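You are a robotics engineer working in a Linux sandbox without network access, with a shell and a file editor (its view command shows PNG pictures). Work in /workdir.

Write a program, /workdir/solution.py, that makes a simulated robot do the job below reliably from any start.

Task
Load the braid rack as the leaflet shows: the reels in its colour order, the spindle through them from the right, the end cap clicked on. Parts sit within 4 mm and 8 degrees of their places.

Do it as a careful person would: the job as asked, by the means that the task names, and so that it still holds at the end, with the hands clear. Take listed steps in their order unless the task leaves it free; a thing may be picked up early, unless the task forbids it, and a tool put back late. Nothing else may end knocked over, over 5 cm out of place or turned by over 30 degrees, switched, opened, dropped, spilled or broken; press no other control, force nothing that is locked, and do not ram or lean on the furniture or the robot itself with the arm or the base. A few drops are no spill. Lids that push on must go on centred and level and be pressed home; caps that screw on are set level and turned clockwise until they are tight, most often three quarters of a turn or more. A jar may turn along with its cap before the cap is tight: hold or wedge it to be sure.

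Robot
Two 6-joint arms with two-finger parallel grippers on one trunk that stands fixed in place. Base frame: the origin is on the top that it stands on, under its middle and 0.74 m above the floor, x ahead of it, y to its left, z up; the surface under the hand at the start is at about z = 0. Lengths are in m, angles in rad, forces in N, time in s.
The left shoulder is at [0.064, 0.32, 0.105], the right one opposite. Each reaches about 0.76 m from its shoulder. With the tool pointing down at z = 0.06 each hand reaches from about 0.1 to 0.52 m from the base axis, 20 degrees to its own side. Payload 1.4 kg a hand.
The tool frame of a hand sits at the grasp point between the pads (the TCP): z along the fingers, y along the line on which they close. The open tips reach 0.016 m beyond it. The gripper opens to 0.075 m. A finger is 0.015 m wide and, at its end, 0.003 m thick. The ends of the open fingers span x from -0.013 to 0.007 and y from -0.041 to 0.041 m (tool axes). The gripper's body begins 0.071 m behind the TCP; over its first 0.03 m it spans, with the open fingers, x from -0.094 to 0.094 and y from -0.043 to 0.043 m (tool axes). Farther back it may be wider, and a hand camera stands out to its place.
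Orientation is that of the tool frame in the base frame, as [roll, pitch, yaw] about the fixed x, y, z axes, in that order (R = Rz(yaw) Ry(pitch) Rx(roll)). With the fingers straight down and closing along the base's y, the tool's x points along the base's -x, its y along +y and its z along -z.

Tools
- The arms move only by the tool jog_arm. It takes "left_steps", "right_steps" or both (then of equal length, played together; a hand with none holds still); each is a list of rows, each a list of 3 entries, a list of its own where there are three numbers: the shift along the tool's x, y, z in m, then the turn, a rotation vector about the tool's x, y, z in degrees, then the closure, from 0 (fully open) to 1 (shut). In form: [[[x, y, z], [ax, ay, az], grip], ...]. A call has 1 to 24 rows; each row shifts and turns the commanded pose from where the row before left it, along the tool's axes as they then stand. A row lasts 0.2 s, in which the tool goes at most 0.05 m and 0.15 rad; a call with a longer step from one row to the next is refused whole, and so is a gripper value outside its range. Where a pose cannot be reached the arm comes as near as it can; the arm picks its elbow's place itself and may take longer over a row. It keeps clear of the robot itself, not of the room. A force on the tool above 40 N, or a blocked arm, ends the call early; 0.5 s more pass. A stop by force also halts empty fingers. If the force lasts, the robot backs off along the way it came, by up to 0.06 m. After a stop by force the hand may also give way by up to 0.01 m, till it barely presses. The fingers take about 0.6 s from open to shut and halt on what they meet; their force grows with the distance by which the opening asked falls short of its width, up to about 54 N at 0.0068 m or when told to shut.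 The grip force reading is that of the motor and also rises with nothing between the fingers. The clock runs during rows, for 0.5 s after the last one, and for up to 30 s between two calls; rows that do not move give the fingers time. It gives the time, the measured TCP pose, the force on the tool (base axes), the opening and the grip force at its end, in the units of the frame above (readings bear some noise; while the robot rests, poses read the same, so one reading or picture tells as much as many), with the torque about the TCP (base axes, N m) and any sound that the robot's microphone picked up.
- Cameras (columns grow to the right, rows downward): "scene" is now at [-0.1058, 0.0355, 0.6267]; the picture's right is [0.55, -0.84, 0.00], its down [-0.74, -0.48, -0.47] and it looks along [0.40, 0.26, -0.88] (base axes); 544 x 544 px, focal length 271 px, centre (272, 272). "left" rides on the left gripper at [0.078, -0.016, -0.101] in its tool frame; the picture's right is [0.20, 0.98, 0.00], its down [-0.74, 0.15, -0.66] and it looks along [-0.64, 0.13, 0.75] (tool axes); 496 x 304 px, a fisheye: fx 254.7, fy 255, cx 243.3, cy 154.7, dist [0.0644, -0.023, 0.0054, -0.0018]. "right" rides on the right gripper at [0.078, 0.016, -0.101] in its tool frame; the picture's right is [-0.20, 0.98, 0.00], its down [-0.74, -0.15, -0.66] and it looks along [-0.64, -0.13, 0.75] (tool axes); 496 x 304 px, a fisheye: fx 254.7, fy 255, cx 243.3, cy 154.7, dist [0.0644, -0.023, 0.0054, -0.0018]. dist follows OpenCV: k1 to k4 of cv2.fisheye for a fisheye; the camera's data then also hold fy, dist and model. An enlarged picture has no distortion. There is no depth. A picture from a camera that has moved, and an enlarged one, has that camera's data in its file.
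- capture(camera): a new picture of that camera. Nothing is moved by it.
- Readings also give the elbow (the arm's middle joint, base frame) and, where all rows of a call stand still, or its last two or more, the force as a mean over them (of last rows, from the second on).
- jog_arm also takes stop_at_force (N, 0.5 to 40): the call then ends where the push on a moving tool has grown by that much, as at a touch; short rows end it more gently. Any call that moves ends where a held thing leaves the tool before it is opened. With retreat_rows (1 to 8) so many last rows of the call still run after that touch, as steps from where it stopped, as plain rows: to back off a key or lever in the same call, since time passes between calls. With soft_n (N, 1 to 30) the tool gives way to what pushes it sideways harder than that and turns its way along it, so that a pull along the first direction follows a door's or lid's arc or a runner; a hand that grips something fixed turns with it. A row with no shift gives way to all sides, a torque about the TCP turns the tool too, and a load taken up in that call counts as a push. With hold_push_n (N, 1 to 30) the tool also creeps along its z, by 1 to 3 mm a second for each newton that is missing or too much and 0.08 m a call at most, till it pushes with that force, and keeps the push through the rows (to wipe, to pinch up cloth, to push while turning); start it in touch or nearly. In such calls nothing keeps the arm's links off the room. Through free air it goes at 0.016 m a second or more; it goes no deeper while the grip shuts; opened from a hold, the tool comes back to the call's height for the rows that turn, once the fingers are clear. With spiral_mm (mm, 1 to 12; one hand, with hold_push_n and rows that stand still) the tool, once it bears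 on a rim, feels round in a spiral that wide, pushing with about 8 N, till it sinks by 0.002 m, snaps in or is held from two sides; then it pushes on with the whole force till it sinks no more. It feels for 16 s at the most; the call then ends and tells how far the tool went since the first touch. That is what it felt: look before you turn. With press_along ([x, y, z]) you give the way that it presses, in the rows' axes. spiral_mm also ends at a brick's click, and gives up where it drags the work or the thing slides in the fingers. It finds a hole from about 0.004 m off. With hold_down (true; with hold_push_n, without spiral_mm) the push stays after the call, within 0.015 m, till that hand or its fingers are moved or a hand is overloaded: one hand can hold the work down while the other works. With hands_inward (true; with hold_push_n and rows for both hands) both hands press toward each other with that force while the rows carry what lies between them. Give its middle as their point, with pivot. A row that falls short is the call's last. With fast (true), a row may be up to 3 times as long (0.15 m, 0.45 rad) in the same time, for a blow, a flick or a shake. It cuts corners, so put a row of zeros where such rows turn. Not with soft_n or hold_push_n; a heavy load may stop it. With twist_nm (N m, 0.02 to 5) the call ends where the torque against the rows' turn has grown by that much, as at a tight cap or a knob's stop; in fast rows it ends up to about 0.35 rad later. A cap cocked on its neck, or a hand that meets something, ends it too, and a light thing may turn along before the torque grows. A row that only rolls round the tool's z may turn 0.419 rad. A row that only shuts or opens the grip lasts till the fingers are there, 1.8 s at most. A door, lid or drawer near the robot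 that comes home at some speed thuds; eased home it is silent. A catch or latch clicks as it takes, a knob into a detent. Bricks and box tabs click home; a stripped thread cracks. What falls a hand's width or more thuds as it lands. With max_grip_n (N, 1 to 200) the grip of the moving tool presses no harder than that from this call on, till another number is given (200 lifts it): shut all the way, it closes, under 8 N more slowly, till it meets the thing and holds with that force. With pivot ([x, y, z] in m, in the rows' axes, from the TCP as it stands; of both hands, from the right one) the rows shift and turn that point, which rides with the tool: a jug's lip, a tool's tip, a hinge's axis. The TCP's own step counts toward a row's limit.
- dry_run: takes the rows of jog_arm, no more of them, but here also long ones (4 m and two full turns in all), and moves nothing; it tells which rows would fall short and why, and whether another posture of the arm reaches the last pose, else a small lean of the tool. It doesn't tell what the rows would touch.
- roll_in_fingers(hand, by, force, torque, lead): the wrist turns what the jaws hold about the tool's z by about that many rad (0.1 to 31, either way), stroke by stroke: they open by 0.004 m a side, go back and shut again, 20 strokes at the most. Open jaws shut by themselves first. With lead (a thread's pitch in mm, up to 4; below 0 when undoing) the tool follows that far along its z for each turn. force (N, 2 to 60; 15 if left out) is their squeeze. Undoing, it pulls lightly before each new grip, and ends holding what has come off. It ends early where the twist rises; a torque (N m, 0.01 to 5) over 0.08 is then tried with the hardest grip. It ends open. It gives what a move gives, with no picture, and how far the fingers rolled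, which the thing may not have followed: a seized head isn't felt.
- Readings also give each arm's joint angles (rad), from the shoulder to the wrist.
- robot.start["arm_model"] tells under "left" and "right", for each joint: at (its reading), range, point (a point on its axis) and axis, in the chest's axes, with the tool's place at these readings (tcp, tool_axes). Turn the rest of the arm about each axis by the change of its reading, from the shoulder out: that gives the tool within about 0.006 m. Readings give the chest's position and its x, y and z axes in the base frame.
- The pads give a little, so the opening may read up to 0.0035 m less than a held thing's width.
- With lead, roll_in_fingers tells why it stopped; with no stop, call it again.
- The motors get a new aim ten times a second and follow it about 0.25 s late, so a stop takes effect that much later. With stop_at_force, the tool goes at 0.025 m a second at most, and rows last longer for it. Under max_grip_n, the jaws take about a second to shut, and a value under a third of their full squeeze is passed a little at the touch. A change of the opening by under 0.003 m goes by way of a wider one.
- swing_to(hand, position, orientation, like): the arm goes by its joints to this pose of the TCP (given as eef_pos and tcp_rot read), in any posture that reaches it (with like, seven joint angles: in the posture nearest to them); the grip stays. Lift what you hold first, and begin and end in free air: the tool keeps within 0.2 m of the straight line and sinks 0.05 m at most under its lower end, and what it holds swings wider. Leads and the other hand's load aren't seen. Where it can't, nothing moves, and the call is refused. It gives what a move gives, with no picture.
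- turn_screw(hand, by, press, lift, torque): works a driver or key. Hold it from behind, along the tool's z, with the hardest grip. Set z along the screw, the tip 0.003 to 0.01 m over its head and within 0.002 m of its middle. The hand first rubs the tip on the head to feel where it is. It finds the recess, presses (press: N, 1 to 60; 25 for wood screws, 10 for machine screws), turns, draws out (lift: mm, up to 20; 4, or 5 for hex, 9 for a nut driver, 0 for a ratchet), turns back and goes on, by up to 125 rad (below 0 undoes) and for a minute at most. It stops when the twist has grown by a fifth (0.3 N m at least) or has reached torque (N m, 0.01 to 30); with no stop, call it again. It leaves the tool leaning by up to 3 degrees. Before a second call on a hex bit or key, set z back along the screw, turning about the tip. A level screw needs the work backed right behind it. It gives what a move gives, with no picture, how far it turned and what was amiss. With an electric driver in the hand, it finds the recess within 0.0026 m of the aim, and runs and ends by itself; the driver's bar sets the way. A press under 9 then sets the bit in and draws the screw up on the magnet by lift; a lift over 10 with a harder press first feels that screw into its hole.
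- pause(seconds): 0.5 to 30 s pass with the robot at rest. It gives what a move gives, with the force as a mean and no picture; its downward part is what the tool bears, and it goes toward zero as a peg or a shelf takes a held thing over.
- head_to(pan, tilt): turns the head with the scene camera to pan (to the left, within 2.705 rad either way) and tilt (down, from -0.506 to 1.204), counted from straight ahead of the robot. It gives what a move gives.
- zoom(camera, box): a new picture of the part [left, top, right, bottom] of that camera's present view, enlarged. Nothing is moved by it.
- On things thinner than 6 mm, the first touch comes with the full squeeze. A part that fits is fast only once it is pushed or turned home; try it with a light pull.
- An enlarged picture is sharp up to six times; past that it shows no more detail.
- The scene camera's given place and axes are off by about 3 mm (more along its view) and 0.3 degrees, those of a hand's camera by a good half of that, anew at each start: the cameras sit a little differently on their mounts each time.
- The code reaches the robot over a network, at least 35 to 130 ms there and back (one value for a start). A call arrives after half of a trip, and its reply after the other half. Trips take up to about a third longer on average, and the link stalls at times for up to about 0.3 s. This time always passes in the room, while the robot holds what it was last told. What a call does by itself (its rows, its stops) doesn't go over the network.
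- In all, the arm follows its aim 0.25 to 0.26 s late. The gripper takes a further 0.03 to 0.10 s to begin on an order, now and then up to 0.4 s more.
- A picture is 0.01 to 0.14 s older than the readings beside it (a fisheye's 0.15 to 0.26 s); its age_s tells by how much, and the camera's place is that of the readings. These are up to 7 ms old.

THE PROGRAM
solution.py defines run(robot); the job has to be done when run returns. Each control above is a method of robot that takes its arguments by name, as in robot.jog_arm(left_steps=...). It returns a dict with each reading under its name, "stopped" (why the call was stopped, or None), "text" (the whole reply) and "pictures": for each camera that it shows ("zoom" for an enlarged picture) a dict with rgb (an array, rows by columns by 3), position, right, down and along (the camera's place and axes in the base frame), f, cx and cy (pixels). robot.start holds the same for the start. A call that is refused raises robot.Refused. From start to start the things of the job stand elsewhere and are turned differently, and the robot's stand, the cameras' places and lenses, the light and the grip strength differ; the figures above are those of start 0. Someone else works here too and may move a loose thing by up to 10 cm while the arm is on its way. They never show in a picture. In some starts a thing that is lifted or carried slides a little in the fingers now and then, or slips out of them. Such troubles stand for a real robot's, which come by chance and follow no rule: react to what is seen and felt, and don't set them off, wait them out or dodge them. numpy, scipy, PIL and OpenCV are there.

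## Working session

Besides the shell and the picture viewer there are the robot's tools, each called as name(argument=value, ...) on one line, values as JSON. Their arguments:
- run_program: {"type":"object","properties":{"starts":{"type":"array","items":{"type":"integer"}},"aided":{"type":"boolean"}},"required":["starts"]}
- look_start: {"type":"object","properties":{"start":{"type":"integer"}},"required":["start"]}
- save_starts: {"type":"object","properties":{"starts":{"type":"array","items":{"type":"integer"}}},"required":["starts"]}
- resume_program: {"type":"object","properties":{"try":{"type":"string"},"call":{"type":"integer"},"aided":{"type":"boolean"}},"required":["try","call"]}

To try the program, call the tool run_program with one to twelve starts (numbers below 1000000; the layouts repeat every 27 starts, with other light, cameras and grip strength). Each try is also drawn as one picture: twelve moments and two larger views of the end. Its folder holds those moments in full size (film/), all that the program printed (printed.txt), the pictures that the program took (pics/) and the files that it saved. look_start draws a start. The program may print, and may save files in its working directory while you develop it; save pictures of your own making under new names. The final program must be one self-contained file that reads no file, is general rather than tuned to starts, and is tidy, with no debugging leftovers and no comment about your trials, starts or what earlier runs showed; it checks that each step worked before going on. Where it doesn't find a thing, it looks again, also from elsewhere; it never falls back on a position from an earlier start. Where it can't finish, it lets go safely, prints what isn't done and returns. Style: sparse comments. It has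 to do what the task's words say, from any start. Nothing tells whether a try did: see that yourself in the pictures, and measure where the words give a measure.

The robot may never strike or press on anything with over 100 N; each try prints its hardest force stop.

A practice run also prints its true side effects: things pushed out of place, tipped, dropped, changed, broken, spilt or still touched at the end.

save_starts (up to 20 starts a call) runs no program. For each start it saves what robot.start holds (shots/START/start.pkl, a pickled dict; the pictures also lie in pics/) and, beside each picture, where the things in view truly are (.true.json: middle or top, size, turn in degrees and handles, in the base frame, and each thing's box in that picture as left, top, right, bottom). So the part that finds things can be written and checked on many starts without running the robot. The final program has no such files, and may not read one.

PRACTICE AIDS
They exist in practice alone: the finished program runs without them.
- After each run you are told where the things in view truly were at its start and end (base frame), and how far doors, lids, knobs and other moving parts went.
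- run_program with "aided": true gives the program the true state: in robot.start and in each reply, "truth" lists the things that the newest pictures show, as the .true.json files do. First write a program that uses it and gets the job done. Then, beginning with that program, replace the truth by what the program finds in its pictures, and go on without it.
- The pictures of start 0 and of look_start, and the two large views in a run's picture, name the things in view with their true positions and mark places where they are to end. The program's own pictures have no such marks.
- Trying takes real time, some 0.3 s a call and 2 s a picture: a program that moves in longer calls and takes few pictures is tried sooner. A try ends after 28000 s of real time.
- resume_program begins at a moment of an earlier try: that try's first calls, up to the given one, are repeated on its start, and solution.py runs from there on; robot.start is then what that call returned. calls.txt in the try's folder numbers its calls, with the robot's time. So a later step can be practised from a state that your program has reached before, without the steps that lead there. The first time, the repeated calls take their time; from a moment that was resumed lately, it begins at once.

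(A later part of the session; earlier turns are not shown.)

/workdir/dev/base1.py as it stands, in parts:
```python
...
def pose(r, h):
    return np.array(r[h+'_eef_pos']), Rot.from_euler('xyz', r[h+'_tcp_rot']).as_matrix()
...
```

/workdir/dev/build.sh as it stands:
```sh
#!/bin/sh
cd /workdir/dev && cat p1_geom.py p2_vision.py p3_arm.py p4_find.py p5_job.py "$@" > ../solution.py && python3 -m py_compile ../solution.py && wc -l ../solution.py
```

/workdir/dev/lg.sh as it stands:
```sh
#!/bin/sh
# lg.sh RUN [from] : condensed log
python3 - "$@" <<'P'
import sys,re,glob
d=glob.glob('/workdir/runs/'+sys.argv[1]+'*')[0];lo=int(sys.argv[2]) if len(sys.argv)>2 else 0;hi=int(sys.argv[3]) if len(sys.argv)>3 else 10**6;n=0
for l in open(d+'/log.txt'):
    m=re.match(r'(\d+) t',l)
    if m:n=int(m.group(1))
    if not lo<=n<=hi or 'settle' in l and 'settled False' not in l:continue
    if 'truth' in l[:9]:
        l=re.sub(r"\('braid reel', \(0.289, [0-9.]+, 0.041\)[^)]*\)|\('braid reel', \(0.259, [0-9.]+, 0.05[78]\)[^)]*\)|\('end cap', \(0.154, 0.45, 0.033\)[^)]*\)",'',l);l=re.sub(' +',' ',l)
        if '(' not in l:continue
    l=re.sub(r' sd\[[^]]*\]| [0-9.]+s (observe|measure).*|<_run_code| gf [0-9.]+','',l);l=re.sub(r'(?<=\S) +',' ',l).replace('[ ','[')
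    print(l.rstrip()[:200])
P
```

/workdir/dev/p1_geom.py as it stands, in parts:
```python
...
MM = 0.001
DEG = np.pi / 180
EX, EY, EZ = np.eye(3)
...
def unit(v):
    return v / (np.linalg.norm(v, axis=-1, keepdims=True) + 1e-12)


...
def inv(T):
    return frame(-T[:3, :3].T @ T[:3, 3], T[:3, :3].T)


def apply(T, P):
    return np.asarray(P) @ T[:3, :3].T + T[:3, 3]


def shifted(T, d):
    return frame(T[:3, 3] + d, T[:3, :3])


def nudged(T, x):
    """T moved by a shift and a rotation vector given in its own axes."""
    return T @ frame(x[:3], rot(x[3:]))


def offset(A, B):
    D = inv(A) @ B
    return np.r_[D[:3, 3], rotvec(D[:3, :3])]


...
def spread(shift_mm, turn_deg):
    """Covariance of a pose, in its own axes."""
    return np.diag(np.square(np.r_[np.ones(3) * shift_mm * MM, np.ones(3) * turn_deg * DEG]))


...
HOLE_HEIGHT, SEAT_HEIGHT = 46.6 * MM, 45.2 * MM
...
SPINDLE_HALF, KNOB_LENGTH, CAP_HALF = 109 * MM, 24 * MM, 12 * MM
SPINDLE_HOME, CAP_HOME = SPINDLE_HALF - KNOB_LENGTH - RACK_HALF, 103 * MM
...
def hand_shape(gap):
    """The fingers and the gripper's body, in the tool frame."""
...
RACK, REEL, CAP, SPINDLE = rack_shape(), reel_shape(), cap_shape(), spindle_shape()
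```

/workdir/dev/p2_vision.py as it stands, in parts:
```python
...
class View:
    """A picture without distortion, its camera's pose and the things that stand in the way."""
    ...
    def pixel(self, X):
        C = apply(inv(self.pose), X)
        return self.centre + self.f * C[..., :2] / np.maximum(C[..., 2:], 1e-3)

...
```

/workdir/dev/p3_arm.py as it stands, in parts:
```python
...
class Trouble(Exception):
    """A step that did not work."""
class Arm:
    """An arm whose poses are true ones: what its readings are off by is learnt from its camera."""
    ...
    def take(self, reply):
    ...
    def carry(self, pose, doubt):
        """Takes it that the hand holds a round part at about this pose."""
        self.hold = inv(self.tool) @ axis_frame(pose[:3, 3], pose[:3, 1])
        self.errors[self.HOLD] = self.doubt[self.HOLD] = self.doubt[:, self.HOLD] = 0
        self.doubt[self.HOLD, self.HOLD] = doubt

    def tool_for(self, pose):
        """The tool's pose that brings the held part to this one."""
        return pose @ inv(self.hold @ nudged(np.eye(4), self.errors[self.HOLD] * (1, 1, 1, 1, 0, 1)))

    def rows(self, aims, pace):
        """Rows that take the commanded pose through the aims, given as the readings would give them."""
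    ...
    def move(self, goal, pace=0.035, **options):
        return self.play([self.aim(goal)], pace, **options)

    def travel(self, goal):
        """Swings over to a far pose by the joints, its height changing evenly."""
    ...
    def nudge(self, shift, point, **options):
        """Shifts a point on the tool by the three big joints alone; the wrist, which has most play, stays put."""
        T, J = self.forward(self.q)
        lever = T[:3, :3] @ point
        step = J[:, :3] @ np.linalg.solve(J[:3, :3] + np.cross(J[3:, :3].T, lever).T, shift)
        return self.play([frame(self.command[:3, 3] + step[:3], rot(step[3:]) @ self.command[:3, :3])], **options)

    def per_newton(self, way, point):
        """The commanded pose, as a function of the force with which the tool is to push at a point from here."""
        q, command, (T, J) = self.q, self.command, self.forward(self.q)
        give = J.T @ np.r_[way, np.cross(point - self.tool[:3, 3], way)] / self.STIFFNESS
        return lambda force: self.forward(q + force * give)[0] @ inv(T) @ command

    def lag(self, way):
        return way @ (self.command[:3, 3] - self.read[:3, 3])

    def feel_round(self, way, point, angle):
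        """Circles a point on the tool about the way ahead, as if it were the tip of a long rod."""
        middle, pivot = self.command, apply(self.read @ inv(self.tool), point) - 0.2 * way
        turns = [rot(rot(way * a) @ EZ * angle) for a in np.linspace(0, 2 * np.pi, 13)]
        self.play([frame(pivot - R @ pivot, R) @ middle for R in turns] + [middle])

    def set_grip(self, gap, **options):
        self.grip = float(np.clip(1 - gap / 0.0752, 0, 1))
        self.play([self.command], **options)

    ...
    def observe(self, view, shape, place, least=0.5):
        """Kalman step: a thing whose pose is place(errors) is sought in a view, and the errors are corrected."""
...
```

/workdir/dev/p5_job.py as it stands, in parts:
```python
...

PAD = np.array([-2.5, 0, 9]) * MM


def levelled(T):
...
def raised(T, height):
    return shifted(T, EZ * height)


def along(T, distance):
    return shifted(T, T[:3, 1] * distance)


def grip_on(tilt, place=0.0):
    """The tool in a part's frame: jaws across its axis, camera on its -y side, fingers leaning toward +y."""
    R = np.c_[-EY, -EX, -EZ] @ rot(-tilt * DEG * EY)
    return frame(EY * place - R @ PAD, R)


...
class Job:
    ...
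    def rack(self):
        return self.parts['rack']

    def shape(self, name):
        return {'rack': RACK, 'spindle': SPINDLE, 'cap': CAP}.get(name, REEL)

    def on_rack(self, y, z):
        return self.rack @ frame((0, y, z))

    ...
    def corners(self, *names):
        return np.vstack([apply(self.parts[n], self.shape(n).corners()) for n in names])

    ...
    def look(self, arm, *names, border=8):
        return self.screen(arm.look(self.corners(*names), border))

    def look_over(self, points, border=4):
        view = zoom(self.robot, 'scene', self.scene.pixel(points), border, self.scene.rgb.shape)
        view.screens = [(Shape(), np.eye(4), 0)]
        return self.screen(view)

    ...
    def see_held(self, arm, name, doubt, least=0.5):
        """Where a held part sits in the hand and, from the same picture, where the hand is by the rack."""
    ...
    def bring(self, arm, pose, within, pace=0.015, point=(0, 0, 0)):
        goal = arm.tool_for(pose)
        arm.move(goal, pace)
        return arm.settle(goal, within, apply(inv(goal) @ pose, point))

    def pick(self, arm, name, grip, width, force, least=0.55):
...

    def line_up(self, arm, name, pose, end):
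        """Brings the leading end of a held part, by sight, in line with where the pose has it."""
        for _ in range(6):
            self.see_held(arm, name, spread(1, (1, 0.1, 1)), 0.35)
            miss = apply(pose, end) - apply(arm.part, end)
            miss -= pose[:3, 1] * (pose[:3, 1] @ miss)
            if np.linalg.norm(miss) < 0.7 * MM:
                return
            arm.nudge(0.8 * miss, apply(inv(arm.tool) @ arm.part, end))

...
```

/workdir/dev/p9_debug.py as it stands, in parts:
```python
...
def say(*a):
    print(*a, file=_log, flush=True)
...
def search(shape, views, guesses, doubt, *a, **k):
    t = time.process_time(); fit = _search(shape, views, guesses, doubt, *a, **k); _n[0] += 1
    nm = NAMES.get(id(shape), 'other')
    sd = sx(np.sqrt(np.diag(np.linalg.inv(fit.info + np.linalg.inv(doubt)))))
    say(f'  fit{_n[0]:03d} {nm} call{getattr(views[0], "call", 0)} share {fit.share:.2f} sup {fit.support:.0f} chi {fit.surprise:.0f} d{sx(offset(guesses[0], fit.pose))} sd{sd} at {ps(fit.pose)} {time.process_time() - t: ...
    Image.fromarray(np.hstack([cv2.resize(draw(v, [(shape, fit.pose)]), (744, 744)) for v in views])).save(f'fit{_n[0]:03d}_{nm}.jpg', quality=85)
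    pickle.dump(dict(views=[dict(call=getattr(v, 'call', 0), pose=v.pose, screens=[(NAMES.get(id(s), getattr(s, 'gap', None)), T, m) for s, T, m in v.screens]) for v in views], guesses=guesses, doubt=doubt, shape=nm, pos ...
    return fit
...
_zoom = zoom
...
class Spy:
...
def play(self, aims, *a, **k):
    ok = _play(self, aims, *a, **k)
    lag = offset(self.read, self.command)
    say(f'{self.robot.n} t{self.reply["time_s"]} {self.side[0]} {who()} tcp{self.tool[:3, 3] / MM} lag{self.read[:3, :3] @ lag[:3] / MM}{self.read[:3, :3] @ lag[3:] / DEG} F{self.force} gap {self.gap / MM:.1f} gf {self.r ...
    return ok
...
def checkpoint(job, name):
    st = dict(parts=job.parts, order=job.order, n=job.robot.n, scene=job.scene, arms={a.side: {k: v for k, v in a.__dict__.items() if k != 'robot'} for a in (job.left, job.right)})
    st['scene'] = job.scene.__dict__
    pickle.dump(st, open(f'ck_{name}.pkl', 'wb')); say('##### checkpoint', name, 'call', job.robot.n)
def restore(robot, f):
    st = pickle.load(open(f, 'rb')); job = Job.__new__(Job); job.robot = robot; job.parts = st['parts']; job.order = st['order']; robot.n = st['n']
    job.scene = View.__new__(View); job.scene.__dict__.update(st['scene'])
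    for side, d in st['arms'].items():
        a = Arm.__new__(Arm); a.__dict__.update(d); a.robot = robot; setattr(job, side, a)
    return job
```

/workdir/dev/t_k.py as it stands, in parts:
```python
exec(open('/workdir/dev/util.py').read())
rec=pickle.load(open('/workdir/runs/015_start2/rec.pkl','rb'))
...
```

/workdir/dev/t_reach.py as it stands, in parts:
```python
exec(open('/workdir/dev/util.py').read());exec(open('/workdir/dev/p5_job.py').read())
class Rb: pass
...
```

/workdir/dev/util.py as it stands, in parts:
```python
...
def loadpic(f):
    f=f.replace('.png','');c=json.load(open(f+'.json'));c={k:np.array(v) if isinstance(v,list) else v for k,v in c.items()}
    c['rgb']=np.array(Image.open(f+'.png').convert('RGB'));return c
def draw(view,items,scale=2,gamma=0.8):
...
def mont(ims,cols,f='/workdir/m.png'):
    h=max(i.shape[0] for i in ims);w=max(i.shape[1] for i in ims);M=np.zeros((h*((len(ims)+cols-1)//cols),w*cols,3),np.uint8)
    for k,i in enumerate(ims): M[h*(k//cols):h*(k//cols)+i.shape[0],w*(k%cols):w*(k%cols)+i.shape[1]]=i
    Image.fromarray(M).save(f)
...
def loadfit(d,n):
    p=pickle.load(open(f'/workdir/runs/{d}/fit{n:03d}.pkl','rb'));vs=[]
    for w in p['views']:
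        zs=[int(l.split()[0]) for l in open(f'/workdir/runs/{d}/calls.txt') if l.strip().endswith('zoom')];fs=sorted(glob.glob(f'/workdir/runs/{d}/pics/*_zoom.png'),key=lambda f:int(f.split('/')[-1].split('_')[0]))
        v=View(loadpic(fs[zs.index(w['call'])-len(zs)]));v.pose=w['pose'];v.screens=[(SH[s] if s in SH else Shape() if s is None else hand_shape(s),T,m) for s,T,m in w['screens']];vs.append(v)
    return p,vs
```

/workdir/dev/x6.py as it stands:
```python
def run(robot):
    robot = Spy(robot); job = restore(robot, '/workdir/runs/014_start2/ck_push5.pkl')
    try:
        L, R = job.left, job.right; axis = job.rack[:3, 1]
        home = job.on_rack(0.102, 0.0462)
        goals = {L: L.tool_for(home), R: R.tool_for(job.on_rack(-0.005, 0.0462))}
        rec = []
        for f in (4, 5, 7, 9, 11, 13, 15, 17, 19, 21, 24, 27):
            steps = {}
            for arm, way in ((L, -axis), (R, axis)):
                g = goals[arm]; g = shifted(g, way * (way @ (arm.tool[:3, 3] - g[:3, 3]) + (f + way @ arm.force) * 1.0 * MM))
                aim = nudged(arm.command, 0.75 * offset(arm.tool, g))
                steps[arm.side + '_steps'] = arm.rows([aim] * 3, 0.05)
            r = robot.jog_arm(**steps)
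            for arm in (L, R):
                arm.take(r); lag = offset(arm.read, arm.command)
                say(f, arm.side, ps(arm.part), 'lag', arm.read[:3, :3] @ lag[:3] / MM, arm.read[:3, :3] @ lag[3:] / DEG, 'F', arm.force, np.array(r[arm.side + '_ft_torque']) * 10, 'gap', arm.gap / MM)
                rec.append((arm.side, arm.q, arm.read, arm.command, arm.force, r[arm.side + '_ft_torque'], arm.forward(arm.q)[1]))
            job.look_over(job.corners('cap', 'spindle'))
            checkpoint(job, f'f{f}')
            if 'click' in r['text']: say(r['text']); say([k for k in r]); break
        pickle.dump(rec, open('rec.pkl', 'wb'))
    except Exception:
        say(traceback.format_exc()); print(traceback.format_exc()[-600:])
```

View /workdir/m.png

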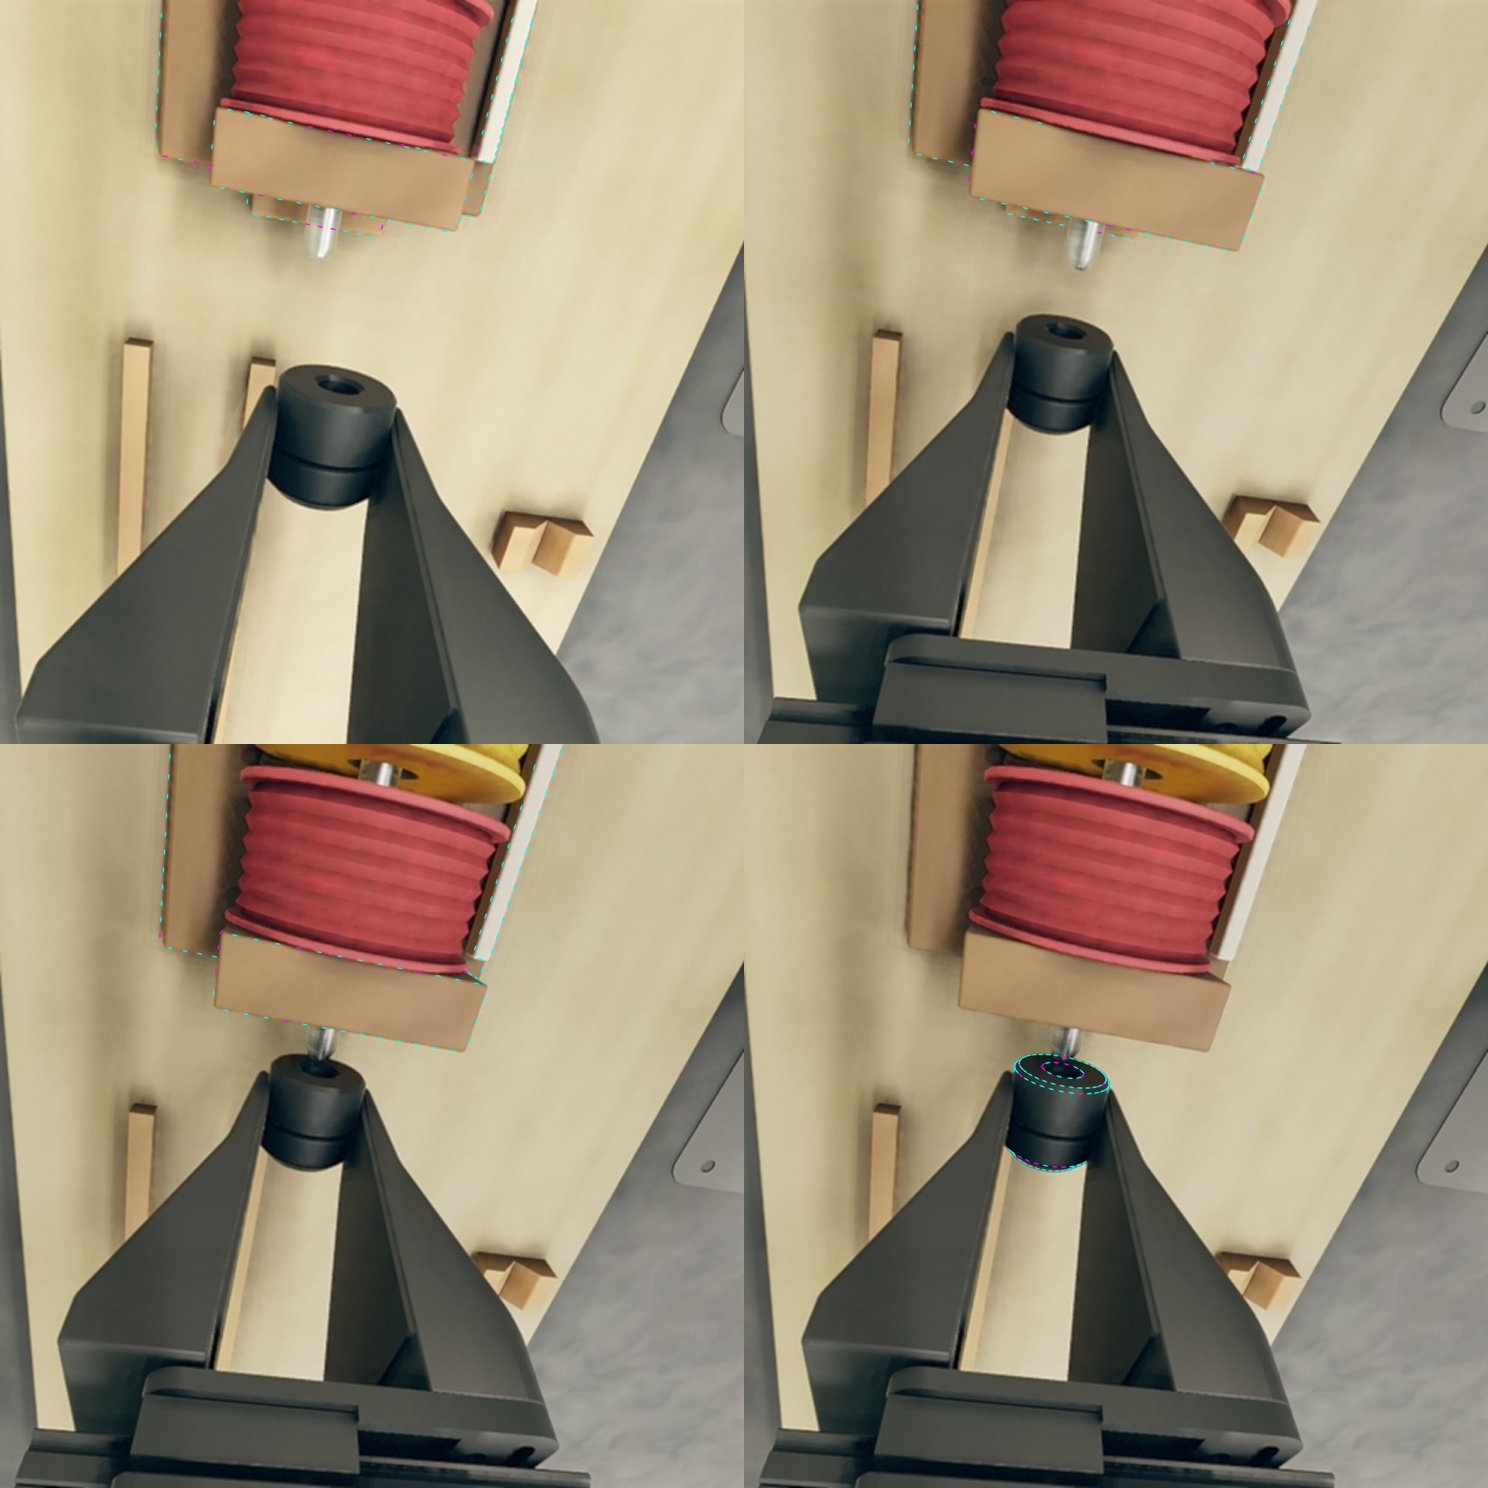

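```bash
cd /workdir; cat > dev/t_sc.py <<'E'
exec(open('/workdir/dev/util.py').read())
def pic(d,call):
    zs=[int(l.split()[0]) for l in open(f'/workdir/runs/{d}/calls.txt') if l.strip().endswith('zoom')];fs=sorted(glob.glob(f'/workdir/runs/{d}/pics/*_zoom.png'),key=lambda f:int(f.split('/')[-1].split('_')[0]))
    return View(loadpic(fs[zs.index(call)-len(zs)]))
ims=[]
for d,call,ck,tr in (('014_start2',288,'capaim',(259,369,59)),('014_start2',291,'push0',(258,367,59)),('014_start2',294,'push1',(258,364,58))):
    st=pickle.load(open(f'/workdir/runs/{d}/ck_{ck}.pkl','rb'));v=pic(d,call);P=st['parts']
    arms={}
    for side,dd in st['arms'].items(): a=Arm.__new__(Arm);a.__dict__.update(dd);arms[side]=a
    v.screens=[(REEL,P[c],.5*MM) for c in st['order']]+[(hand_shape(a.gap),a.tool,3*MM) for a in arms.values()]
    f=search(RACK,[v],[P['rack']],spread((5,5,2),.5));v.pose=P['rack']@inv(f.pose)@v.pose
    v.screens+=[(RACK,P['rack'],.5*MM)]
    for dz in (-3,0,3):
        g=search(CAP,[v],[shifted(arms['left'].part,EZ*dz*MM)],spread((.7,.7,2.5),(1,.1,1)))
        print(v.f,f.share,'hand',arms['left'].part[:3,3]/MM,'scene',g.pose[:3,3]/MM,round(g.share,2),round(g.support),'truth',tr)
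    c=(v.pixel(g.pose[:3,3])*5).astype(int);im=np.pad(draw(v,[(CAP,g.pose)],5,.5),((250,250),(250,250),(0,0)));ims.append(im[c[1]:c[1]+500,c[0]:c[0]+500])
mont(ims,3)
E
python3 dev/t_sc.py
```

```text
1487.9 0.8250910495679804 hand [258.79 369.7   57.81] scene [259.23 369.57  57.52] 0.56 34 truth (259, 369, 59)
1487.9 0.8250910495679804 hand [258.79 369.7   57.81] scene [259.08 369.4   57.97] 0.59 36 truth (259, 369, 59)
1487.9 0.8250910495679804 hand [258.79 369.7   57.81] scene [259.   369.19  58.58] 0.6 37 truth (259, 369, 59)
1520.6 0.8217214944318604 hand [258.56 367.14  58.55] scene [258.72 367.28  58.  ] 0.57 29 truth (258, 367, 59)
1520.6 0.8217214944318604 hand [258.56 367.14  58.55] scene [258.58 367.11  58.45] 0.57 30 truth (258, 367, 59)
1520.6 0.8217214944318604 hand [258.56 367.14  58.55] scene [258.44 366.94  58.95] 0.57 32 truth (258, 367, 59)
1520.6 0.8266779417920713 hand [258.47 363.99  57.68] scene [258.65 364.08  57.02] 0.48 17 truth (258, 364, 58)
1520.6 0.8266779417920713 hand [258.47 363.99  57.68] scene [258.47 363.97  57.53] 0.51 18 truth (258, 364, 58)
1520.6 0.8266779417920713 hand [258.47 363.99  57.68] scene [258.37 363.84  58.65] 0.46 18 truth (258, 364, 58)
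```

View /workdir/m.png

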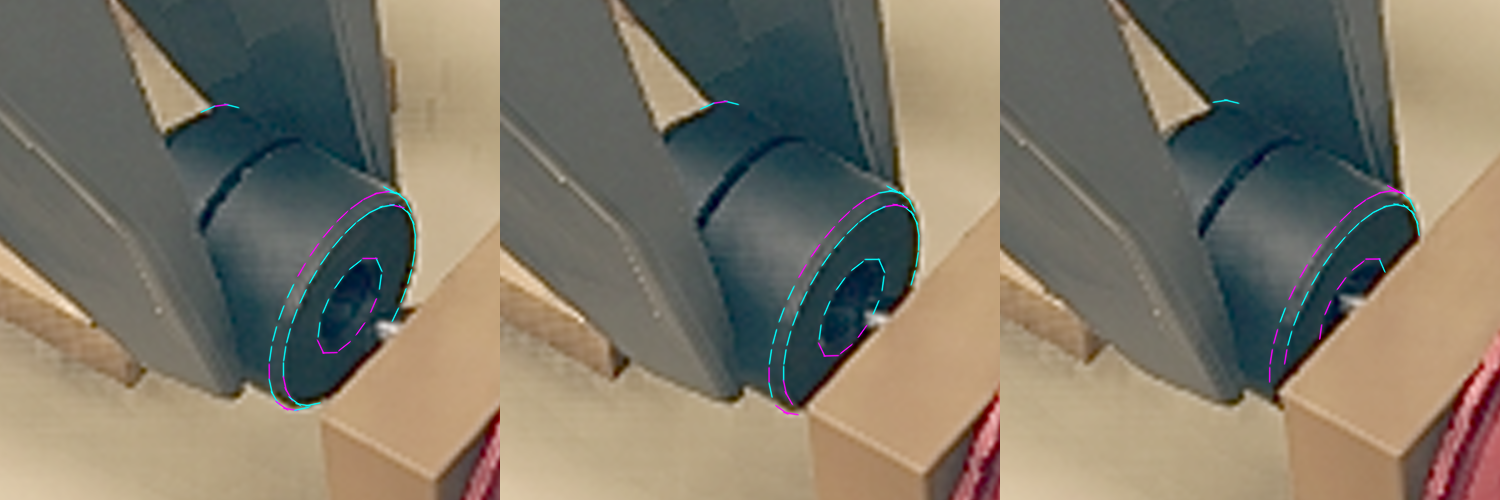

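```bash
cd /workdir; python3 - <<'E'
p='dev/p5_job.py';s=open(p).read()
s=s[:s.index("    def line_up(self")]
s+='''    def see_from_head(self, arm, name):
        """Corrects a held part's height, which the hand's camera tells least well."""
        view = self.look_over(self.corners(name, 'rack'))
        fit = search(RACK, [view], [self.rack], spread((3, 3, 1), 0.3), 4, 2, 2)
        if fit.share > 0.5:
            view.pose = self.rack @ inv(fit.pose) @ view.pose
            arm.carry(arm.part, spread((0.3, 0.5, 2.5), (0.7, 0.1, 0.2)))
            arm.observe(view, self.shape(name), arm.part_by, 0.4)

    def line_up(self, arm, name, pose, end):
        """Brings the leading end of a held part, by sight, in line with where the pose has it."""
        for step in range(6):
            if step % 2 == 0:
                self.see_held(arm, name, spread(1, (1, 0.1, 1)), 0.35)
                self.see_from_head(arm, name)
            miss = apply(pose, end) - apply(arm.part, end)
            miss -= pose[:3, 1] * (pose[:3, 1] @ miss)
            if np.linalg.norm(miss) > 0.7 * MM:
                arm.nudge(0.8 * miss, apply(inv(arm.tool) @ arm.part, end))
            elif step % 2 == 0:
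                return

    def slide(self, arm, name, pose, end, steer=0.0):
        """Pushes a held part along its axis to the pose in short steps; where it sticks, its end feels round."""
        way, angles = unit(pose[:3, :3] @ end), []
        usual = min(arm.lag(way), 3 * MM)
        for step in range(40):
            left, stuck = way @ (pose[:3, 3] - arm.part[:3, 3]), arm.lag(way) > max(usual, 1 * MM) + 7 * MM
            if left < (4 if stuck else 1.5) * MM or len(angles) == 4:
                break
            if stuck:
                angles.append((1.2 + 0.5 * len(angles)) * DEG)
                arm.feel_round(way, apply(arm.part, end), angles[-1])
                continue
            x = offset(arm.tool, arm.tool_for(shifted(pose, -left * way)))
            x[:3] *= max(0, 1 - 0.7 * MM / np.linalg.norm(x[:3]))
            arm.play([shifted(nudged(arm.command, steer * x), way * min(left + 1 * MM, 10 * MM))], 0.006)
            angles = []
            if steer and step % 3 == 1:
                self.see_held(arm, name, spread(0.7, (0.7, 0.1, 0.7)), 0.35)
        if arm.lag(way) > usual + 3 * MM:
            arm.play([shifted(arm.command, way * (usual + 2 * MM - arm.lag(way)))])
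        return left < 4 * MM

    def approach(self, arm, name, touch, end):
        """Brings a held part in line, to 6 mm short of the pose where its leading end would touch."""
        way = unit(touch[:3, :3] @ end)
        self.bring(arm, shifted(touch, -0.016 * way), 1.5 * MM)
        self.see_held(arm, name, spread(1, (1, 0.1, 1)), 0.35)
        self.slide(arm, name, shifted(touch, -0.005 * way), end, 0.5)
        self.line_up(arm, name, touch, end)

    def thread_spindle(self):
        arm, home = self.right, self.on_rack(SPINDLE_HOME, HOLE_HEIGHT)
        entry = along(home, KNOB_LENGTH - 2 * SPINDLE_HALF)
        self.pick(arm, 'spindle', grip_on(28, 10 * MM - SPINDLE_HALF), 24 * MM, 200, 0.3)
        arm.travel(arm.tool_for(raised(along(entry, -0.02), 0.04)))
        self.see_held(arm, 'spindle', spread(2, (3, 0.1, 2)), 0.35)
        for _ in range(4):
            self.approach(arm, 'spindle', entry, TIP)
            if self.slide(arm, 'spindle', along(entry, 0.01), TIP) and self.slide(arm, 'spindle', home, TIP, 0.5):
                return
            self.slide(arm, 'spindle', along(entry, -0.016), -TIP, 0.5)
        raise Trouble('the spindle does not go through')

    def span(self):
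        """How far the held cap is from the held spindle's middle."""
        return self.rack[:3, 1] @ (self.left.part[:3, 3] - self.right.part[:3, 3])

    def squeeze(self, forces):
        """Presses cap and spindle together (apart, below 0) with these forces in turn, till the cap snaps on."""
        axis = self.rack[:3, 1]
        aims = {arm: arm.per_newton(way, arm.part[:3, 3]) for arm, way in ((self.left, -axis), (self.right, axis))}

        def push(*forces):
            reply = self.robot.jog_arm(**{arm.side + '_steps': arm.rows([aim(f) for f in forces], 0.05)
                                          for arm, aim in aims.items()})
            for arm in aims:
                arm.take(reply)
                arm.command = arm.read if reply['stopped'] else arm.command
            return reply
        before = self.span()
        for force in forces:
            reply, moved = push(force, force, force), self.span() - before
            if reply['stopped']:
                return moved
            if re.search('heard.*(snap|click)', reply['text']) or abs(moved) > 12 * MM:
                break
        push(*np.linspace(force, 0, 7)[1:], 0)
        return moved

    def fit_cap(self):
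        arm, home = self.left, self.on_rack(CAP_HOME, HOLE_HEIGHT - 0.4 * MM)
        touch = along(home, 13 * MM)
        self.pick(arm, 'cap', raised(grip_on(-10, 2 * MM), 3.5 * MM), 24 * MM, 200, 0.4)
        arm.travel(arm.tool_for(raised(along(touch, 0.016), 0.04)))
        self.see_held(arm, 'cap', spread(2, (3, 0.1, 3)), 0.35)
        for _ in range(4):
            self.slide(self.right, 'spindle', self.on_rack(SPINDLE_HOME, HOLE_HEIGHT), TIP)
            self.approach(arm, 'cap', touch, MOUTH)
            self.slide(arm, 'cap', along(home, 2 * MM), MOUTH)
            self.right.take(arm.reply)
            if self.span() < SPINDLE_HALF + 5 * MM:
                self.squeeze((4, 8, 11, 14, 16, 18, 20, 22))
                if self.squeeze((-3, -6)) < 8 * MM:
                    return
            self.slide(arm, 'cap', along(touch, 0.012), -MOUTH)
        raise Trouble('the cap does not click on')
'''
s=s.replace("PAD = np.array([-2.5, 0, 9]) * MM\n","PAD = np.array([-2.5, 0, 9]) * MM\nTIP, MOUTH = EY * SPINDLE_HALF, -EY * CAP_HALF\n")
open(p,'w').write(s)
E
cat > dev/x8.py <<'E'
def run(robot):
    robot = Spy(robot); job = restore(robot, '/workdir/runs/016_start2/ck_home.pkl')
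    try:
        L, R = job.left, job.right
        lu = job.line_up; errs = [(0.003, 0, 0.004)]
        job.line_up = lambda arm, name, pose, end: lu(arm, name, shifted(pose, errs.pop() if errs else 0), end)
        sq = job.squeeze
        def squeeze(f):
            say('span', job.span() / MM); m = sq(f); say('squeezed', m / MM, job.span() / MM); job.look_over(job.corners('cap', 'spindle')); return m
        job.squeeze = squeeze
        job.fit_cap()
        checkpoint(job, 'snapped')
        for arm in (L, R):
            arm.set_grip(0.05); arm.move(raised(arm.tool, 0.07), 0.02)
            job.look(arm, 'rack', 'cap', 'spindle')
        job.look_over(job.corners('cap', 'spindle'))
    except Exception:
        say(traceback.format_exc()); print(traceback.format_exc()[-600:])
E
dev/build.sh p9_debug.py x8.py
```

```text
988 ../solution.py
```

resume_program(try="016_start2", call=220, aided=true)

```text
start 2: the program ran to its end; ended at 435 s after 86 calls; force stops 0; side effects: none; picture: runs/017_start2/film.png
truly, at the start (base frame, m): braid reel middle [0.289, 0.475, 0.041], turned 145.0 degrees; braid reel middle [0.289, 0.64, 0.041], turned 145.0 degrees; braid reel middle [0.289, 0.42, 0.041], turned 145.0 degrees; braid reel middle [0.289, 0.585, 0.041], turned 145.0 degrees; braid reel middle [0.289, 0.53, 0.041], turned 145.0 degrees; steel spindle middle [0.154, 0.025, 0.037], turned -83.0 degrees; end cap middle [0.154, 0.45, 0.033], turned 90.0 degrees; fabric bolt middle [0.414, -0.31, 0.02], turned -89.0 degrees; fabric bolt middle [0.414, 0.81, 0.02], turned -91.0 degrees; braid board middle [0.239, 0.25, 0.02], turned -90.0 degrees; braid rack middle [0.259, 0.25, 0.046], turned -90.0 degrees
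truly, at the end (base frame, m): braid reel middle [0.261, 0.314, 0.057], turned 179.0 degrees; braid reel middle [0.26, 0.282, 0.057], turned -1.0 degrees; braid reel middle [0.26, 0.251, 0.057], turned -1.0 degrees; braid reel middle [0.259, 0.22, 0.057], turned -1.0 degrees; braid reel middle [0.259, 0.19, 0.057], turned -1.0 degrees; steel spindle middle [0.26, 0.245, 0.057], turned -1.0 degrees; end cap middle [0.262, 0.358, 0.056], turned 66.0 degrees; braid rack middle [0.26, 0.251, 0.046], turned -91.0 degrees; braid board middle [0.239, 0.25, 0.02], turned -90.0 degrees; braid leaflet middle [0.535, 0.301, 0.133], turned -92.0 degrees
```

```bash
cd /workdir; dev/lg.sh 017 232 | grep -v "fit[0-9]* rack" | cut -c1-170
```

```text
232 t339.0 l set_grip<pick<fit_cap tcp[148.8 453.1 48.2] lag[3. -0.1 -4.9][0. -0.1 0. ] F[0.1 1. 3. ] gap 22.5 {'max_grip_n': 200}
233 t340.8 l move<pick<fit_cap tcp[149.4 455. 125.5] lag[0.9 -2. -2.6][-0.7 0.1 -0.2] F[-0.1 -1.5 -0.6] gap 22.5
234 t342.7 l travel<fit_cap tcp[252. 387.2 114.5] lag[5.4 -3.4 -3.6][-0.8 -0.6 0.6] F[-0.1 -0.2 0.6] gap 22.5
 truth 235 ('end cap', (0.255, 0.386, 0.101), 0, 90) ('steel spindle', (0.26, 0.245, 0.057), 0, 90)
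  fit003 cap call235 share 0.69 sup 59 chi 1 d[-1. 0.3 -1. 0.3 0. -0.6] at [251.6 385.7 100.8] ax[-1.1 1. ]
236 t345.2 l move<bring<approach<fit_cap tcp[255.9 384.1 76.7] lag[3.7 -0.5 -4.8][-0.1 -0.3 0.2] F[-0.9 0.8 0.7] gap 22.5
 truth 238 ('end cap', (0.259, 0.383, 0.06), 0, 90)
  fit005 cap call238 share 0.67 sup 58 chi 0 d[-0. 0.1 -0.3 0.1 0. 0.1] at [258. 382.5 58.8] ax[-0.1 0.2]
239 t348.6 l slide<approach<fit_cap tcp[257.9 376.2 70.2] lag[4.3 -1.3 -2.3][-0. -0.6 0.3] F[1.8 2.3 0.1] gap 22.5
240 t349.6 l slide<approach<fit_cap tcp[257.6 371.5 70.4] lag[5. -1.1 -1.9][-0.3 -0.7 0.2] F[1.1 1.1 -0.2] gap 22.5
 truth 241 ('end cap', (0.258, 0.37, 0.058), 0, 90)
  fit007 cap call241 share 0.66 sup 56 chi 0 d[-0. 0.1 -0.2 0. 0. 0.1] at [257.1 369.9 56.4] ax[0.2 0.3]
 truth 242 ('end cap', (0.258, 0.369, 0.058), 0, 90)
  fit009 cap call242 share 0.65 sup 56 chi 0 d[-0. 0.1 -0.1 0. 0. 0.1] at [257.2 370.3 56. ] ax[0.4 0.3]
  fit012 cap call243 share 0.55 sup 34 chi 3 d[0.6 -0.7 2.1 -0.1 0. -0. ] at [257.8 369.6 58. ] ax[0.4 0.2]
244 t354.8 l nudge<line_up<<lambda><approach tcp[260.9 371.4 73.1] lag[5.4 -1. -1.4][-0.2 -0.8 -0. ] F[-1. 0.7 -0.8] gap 22.5
245 t355.8 l nudge<line_up<<lambda><approach tcp[262.8 371.4 74.9] lag[4.5 -1.1 -2.2][-0.3 -0.6 0. ] F[0.1 0.4 -0.5] gap 22.5
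 truth 246 ('end cap', (0.263, 0.37, 0.063), 0, 89)
  fit013 cap call246 share 0.64 sup 55 chi 1 d[0. 0.1 -0.9 0.2 0. -0. ] at [262.6 369.8 61.9] ax[-0.2 1.4]
 truth 247 ('end cap', (0.263, 0.369, 0.063), 0, 89)
  fit016 cap call247 share 0.64 sup 44 chi 1 d[0.2 -0.2 1.5 -0.1 -0. -0. ] at [262.4 369.6 63.1] ax[-0.2 1.2]
248 t359.5 l nudge<line_up<<lambda><approach tcp[262.4 371.3 74.6] lag[4.3 -1. -2.7][-0.4 -0.4 0.1] F[1.2 0. -0.1] gap 22.5
249 t360.5 l nudge<line_up<<lambda><approach tcp[262.8 371.9 74.4] lag[3.9 -1.3 -3. ][-0.4 -0.4 0. ] F[-0.9 -1. -1.4] gap 22.5
  fit017 cap call250 share 0.59 sup 51 chi 1 d[0. -0.1 -0.8 0.2 -0. -0. ] at [262.7 370. 62.1] ax[-0.1 1.3]
  fit020 cap call251 share 0.64 sup 44 chi 0 d[0.2 -0.1 1.4 -0. -0. -0. ] at [262.7 369.7 63.4] ax[-0.1 1.2]
252 t364.5 l nudge<line_up<<lambda><approach tcp[262.7 371.6 74.2] lag[3.4 -1.7 -3.7][-0.6 -0.1 0.1] F[-0.5 -0.2 0.2] gap 22.5
253 t365.5 l nudge<line_up<<lambda><approach tcp[262.7 371.7 73. ] lag[3.2 -1.8 -3.1][-0.4 -0.4 0.2] F[0.1 0.5 0.9] gap 22.5
254 t366.7 l slide<fit_cap tcp[262.8 365.4 71.3] lag[3.1 -6. -1.1][-1.5 -0.5 0.3] F[0.1 4. 0.9] gap 22.5
255 t367.9 l slide<fit_cap tcp[263.6 362.9 69.5] lag[1.9 -13. 0.4][-3.9 -0.2 0.5] F[0. 6.3 2. ] gap 22.5
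256 t371.5 l feel_round<slide<fit_cap tcp[266. 363.3 67.6] lag[-1. -12.7 2. ][-3.8 0. -0.4] F[1.1 4.1 -1.3] gap 22.5
257 t375.3 l feel_round<slide<fit_cap tcp[266.6 363.1 67.6] lag[-1.4 -12.5 1.9][-3.1 0.1 -0.7] F[1.2 3.2 -1.7] gap 22.5
258 t378.9 l feel_round<slide<fit_cap tcp[268. 362.7 68.3] lag[-3.2 -11.8 1.2][-3.4 0.4 -0.8] F[2. 2.6 -0.3] gap 22.5
259 t382.5 l feel_round<slide<fit_cap tcp[261.4 358. 68.7] lag[4.4 -6.9 1.1][-2.3 -1.4 -0.5] F[1.4 2. -0.5] gap 22.5
260 t383.5 l slide<fit_cap tcp[261.8 358.8 69.3] lag[4.4 -4.7 0.4][-1.7 -0.9 -0.6] F[-1.4 -1.6 -3.8] gap 22.5
261 t384.8 l slide<fit_cap tcp[262. 365. 71.2] lag[4.4 -0.9 -1.3][-0.4 -0.8 -0.7] F[-1. -1.2 -2.3] gap 22.5
262 t385.9 l slide<fit_cap tcp[262.2 374. 71.7] lag[4.3 -0.6 -1.6][-0.5 -0.5 -0.7] F[-0.6 -1. -0.9] gap 22.5
263 t387.1 l slide<fit_cap tcp[264.3 382.3 72.1] lag[2.7 -1.7 -2.2][-0.7 -0.1 -0.8] F[-0.6 -1.1 -0.2] gap 22.5
264 t388.1 l slide<fit_cap tcp[264.5 382.3 72.4] lag[2.3 -2.3 -2.5][-0.7 -0.1 -0.6] F[-0.6 -1.2 -1.2] gap 22.5
265 t389.1 r slide<fit_cap tcp[257.5 140.1 64.3] lag[1.1 3. -0.1][0.5 -0.1 -0.2] F[-0.9 -3.9 0.3] gap 23.0
266 t390.1 l move<bring<approach<fit_cap tcp[258.5 386.7 71.5] lag[1. -3.1 -2.5][-0.9 -0.1 -0.6] F[-0.3 -0.9 0.1] gap 22.5
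 truth 271 ('braid rack', (0.26, 0.251, 0.046), -91.0, 0) ('braid reel', (0.26, 0.22, 0.057), 0, 90) ('braid reel', (0.26, 0.251, 0.057), 0, 90) ('braid reel', (0.26, 0.2
  fit021 cap call271 share 0.46 sup 40 chi 0 d[-0.1 -0.1 -0.4 -0.1 0. 0. ] at [257.8 381.1 57.4] ax[-0.2 -0.4]
272 t396.5 l slide<approach<fit_cap tcp[257.6 373.1 69. ] lag[5. -2.4 -1.4][-0.8 -0.9 0.5] F[0.8 1.6 -0.4] gap 22.5
 truth 273 ('end cap', (0.26, 0.371, 0.058), 86.0, 100)
  fit023 cap call273 share 0.46 sup 40 chi 0 d[-0.1 0. -0.2 -0.1 0. 0. ] at [257.4 370.9 57.6] ax[-1.4 -0.1]
  fit026 cap call274 share 0.47 sup 32 chi 0 d[-0. 0.1 0.6 -0.1 -0. -0. ] at [258. 370.9 58.3] ax[-1.3 -0.2]
275 t400.6 l nudge<line_up<<lambda><approach tcp[258.3 372.9 69. ] lag[5.9 -2.3 -1.3][-0.8 -0.8 0.2] F[-0.1 -0.1 -0.4] gap 22.5
276 t401.6 l nudge<line_up<<lambda><approach tcp[259.4 372.4 69.3] lag[5.8 -1.7 -1.6][-0.8 -0.7 0.1] F[-1.1 -0.7 -1.1] gap 22.5
 truth 277 ('end cap', (0.261, 0.371, 0.058), 86.0, 100)
  fit027 cap call277 share 0.46 sup 41 chi 0 d[-0. -0.2 -0.4 -0.1 0. -0. ] at [259.2 370. 58.1] ax[-1.3 -0.3]
  fit030 cap call278 share 0.47 sup 32 chi 0 d[-0.1 0.2 0.8 -0.1 -0. -0. ] at [259. 370.4 58.8] ax[-1.1 -0.4]
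279 t405.4 l nudge<line_up<<lambda><approach tcp[260. 372.2 68.6] lag[5.3 -1.4 -1.6][-0.9 -0.7 0. ] F[-1.5 -0.4 -0.7] gap 22.5
  fit031 cap call280 share 0.46 sup 41 chi 0 d[-0.1 -0.2 -0.6 -0.2 0. -0. ] at [259.6 369.8 57.6] ax[-1.1 -0.5]
  fit034 cap call281 share 0.50 sup 33 chi 0 d[-0. 0.2 1.1 -0.1 -0. -0. ] at [259.5 370. 58.8] ax[-1. -0.6]
282 t409.5 l nudge<line_up<<lambda><approach tcp[260.1 372.5 68.6] lag[4.8 -1.6 -2.2][-1. -0.5 0.1] F[-0.1 1.1 -0.6] gap 22.5
283 t410.4 l nudge<line_up<<lambda><approach tcp[260.9 373.1 67.8] lag[4. -1.9 -2.1][-0.9 -0.7 0.2] F[-0.5 -1. -0.1] gap 22.5
284 t411.6 l slide<fit_cap tcp[260.3 364.5 66.8] lag[4.1 -3.5 -0.9][-0.8 -0.9 0.1] F[0.9 2.4 -0.6] gap 22.5
285 t412.9 l slide<fit_cap tcp[260.5 357.4 67. ] lag[4. -4.8 -1. ][-1.3 -0.7 0.3] F[0.6 2.4 3.3] gap 22.5
span 108.57941116402225
286 both l [258.1 362.8 65. ] [-179.7 -9. -91.5] F[0.2 6.2 2.3] r [261. 137.4 67.9] [177. 26.7 -93.2] F[-0.4 -8.3 -0.1]
287 both l [257.8 361.9 64.7] [-179.8 -9.4 -91.2] F[0.2 6.7 3.1] r [260.2 138.5 67.6] [177. 27. -93.3] F[1.8 -3.7 3.2]
288 both l [257.3 360.8 64.8] [-179.9 -9.7 -91.2] F[0.3 11. 4.8] r [259.7 139.5 68.9] [177.1 27.1 -93.2] F[0.8 -11.4 0.5]
289 both l [256.9 359.4 64.7] [-179.8 -9.6 -91.3] F[0.4 17.4 7.4] r [259.1 140.2 69.2] [177.1 27.3 -93.3] F[2.1 -13.8 1.1]
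290 both l [256.6 359.3 64.4] [-179.9 -9.8 -91.2] F[-0.4 17.7 8.4] r [259.2 140.7 69.4] [177.1 27.4 -93.3] F[-2. -17.9 -2.4]
291 both l [256. 358.8 64.4] [180. -9.9 -91.2] F[-0.4 17.8 10.1] r [259. 141.3 70. ] [177.1 27.5 -93.2] F[-0.4 -18.9 -3.8]
292 both l [255.9 358.5 64.5] [179.9 -10. -91.2] F[-1.7 20. 9. ] r [258.5 141.6 71.4] [177.2 27.6 -93.2] F[3. -15.2 0.1]
293 both l [254.7 357.3 63.4] [179.7 -10.1 -91.4] F[-0.2 24.4 9. ] r [258.3 142.5 72.1] [177.2 27.6 -93.2] F[-1.4 -23.4 -3.5]
294 both l [257.8 363.4 65. ] [-179.7 -9.8 -90.6] F[-0.1 0.8 -0.1] r [261.2 135.7 66.3] [177.2 26.9 -93.5] F[1.5 0.6 4.7]
squeezed -12.903361047947037 108.47494059241139
 truth 295 ('braid rack', (0.26, 0.25, 0.046), -91.0, 0) ('braid reel', (0.26, 0.281, 0.057), 0, 90) ('braid reel', (0.26, 0.313, 0.057), 0, 90) ('end cap', (0.261, 0.354
span 108.47494059241139
296 both l [259.1 366. 64.5] [-179.4 -9.1 -90.6] F[-0.5 -1. 0.1] r [262.9 134.4 65.7] [177.2 26.6 -93.6] F[-0.1 2.2 3.2]
297 both l [259.3 368.2 65. ] [-179.5 -8.4 -90.6] F[-0.6 -2.9 1.2] r [263.7 132.9 65.1] [177.1 26.5 -93.8] F[-0.2 4.5 4.5]
298 both l [258.7 365.2 64.8] [-179.4 -8.9 -90.8] F[-0.4 1.9 -0.8] r [261.4 135.5 66.6] [176.7 26.6 -93.6] F[0.1 0.9 3.1]
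squeezed 6.288276764871759 111.10531584048539
 truth 299 ('end cap', (0.262, 0.357, 0.056), 84.0, 99)
##### checkpoint snapped call 299
300 t430.4 l set_grip tcp[261.9 357. 67.4] lag[2.6 -3.8 -1.7][-1.1 -0.4 -0. ] F[-0.6 -0.8 0.3] gap 49.7
301 t432.0 l move tcp[261.5 356.9 139.5] lag[1.1 -0.2 -2.1][-0.2 0.2 -0.3] F[-0.3 0.1 -1.2] gap 49.7
 truth 302 ('braid reel', (0.261, 0.313, 0.057), 0, 90) ('end cap', (0.262, 0.358, 0.056), 79.0, 99)
303 t433.3 r set_grip tcp[258. 138.6 64.3] lag[0.4 3.9 -0.2][0.9 -0.2 0.3] F[-1.4 -1.2 -0.2] gap 50.1
304 t434.9 r move tcp[259. 140.4 137.3] lag[-0.9 -1.2 -2.7][-0.7 0.4 -0.1] F[-1.9 -3.4 -0.8] gap 50.1
 truth 305 ('end cap', (0.262, 0.358, 0.056), 66.0, 99)
```

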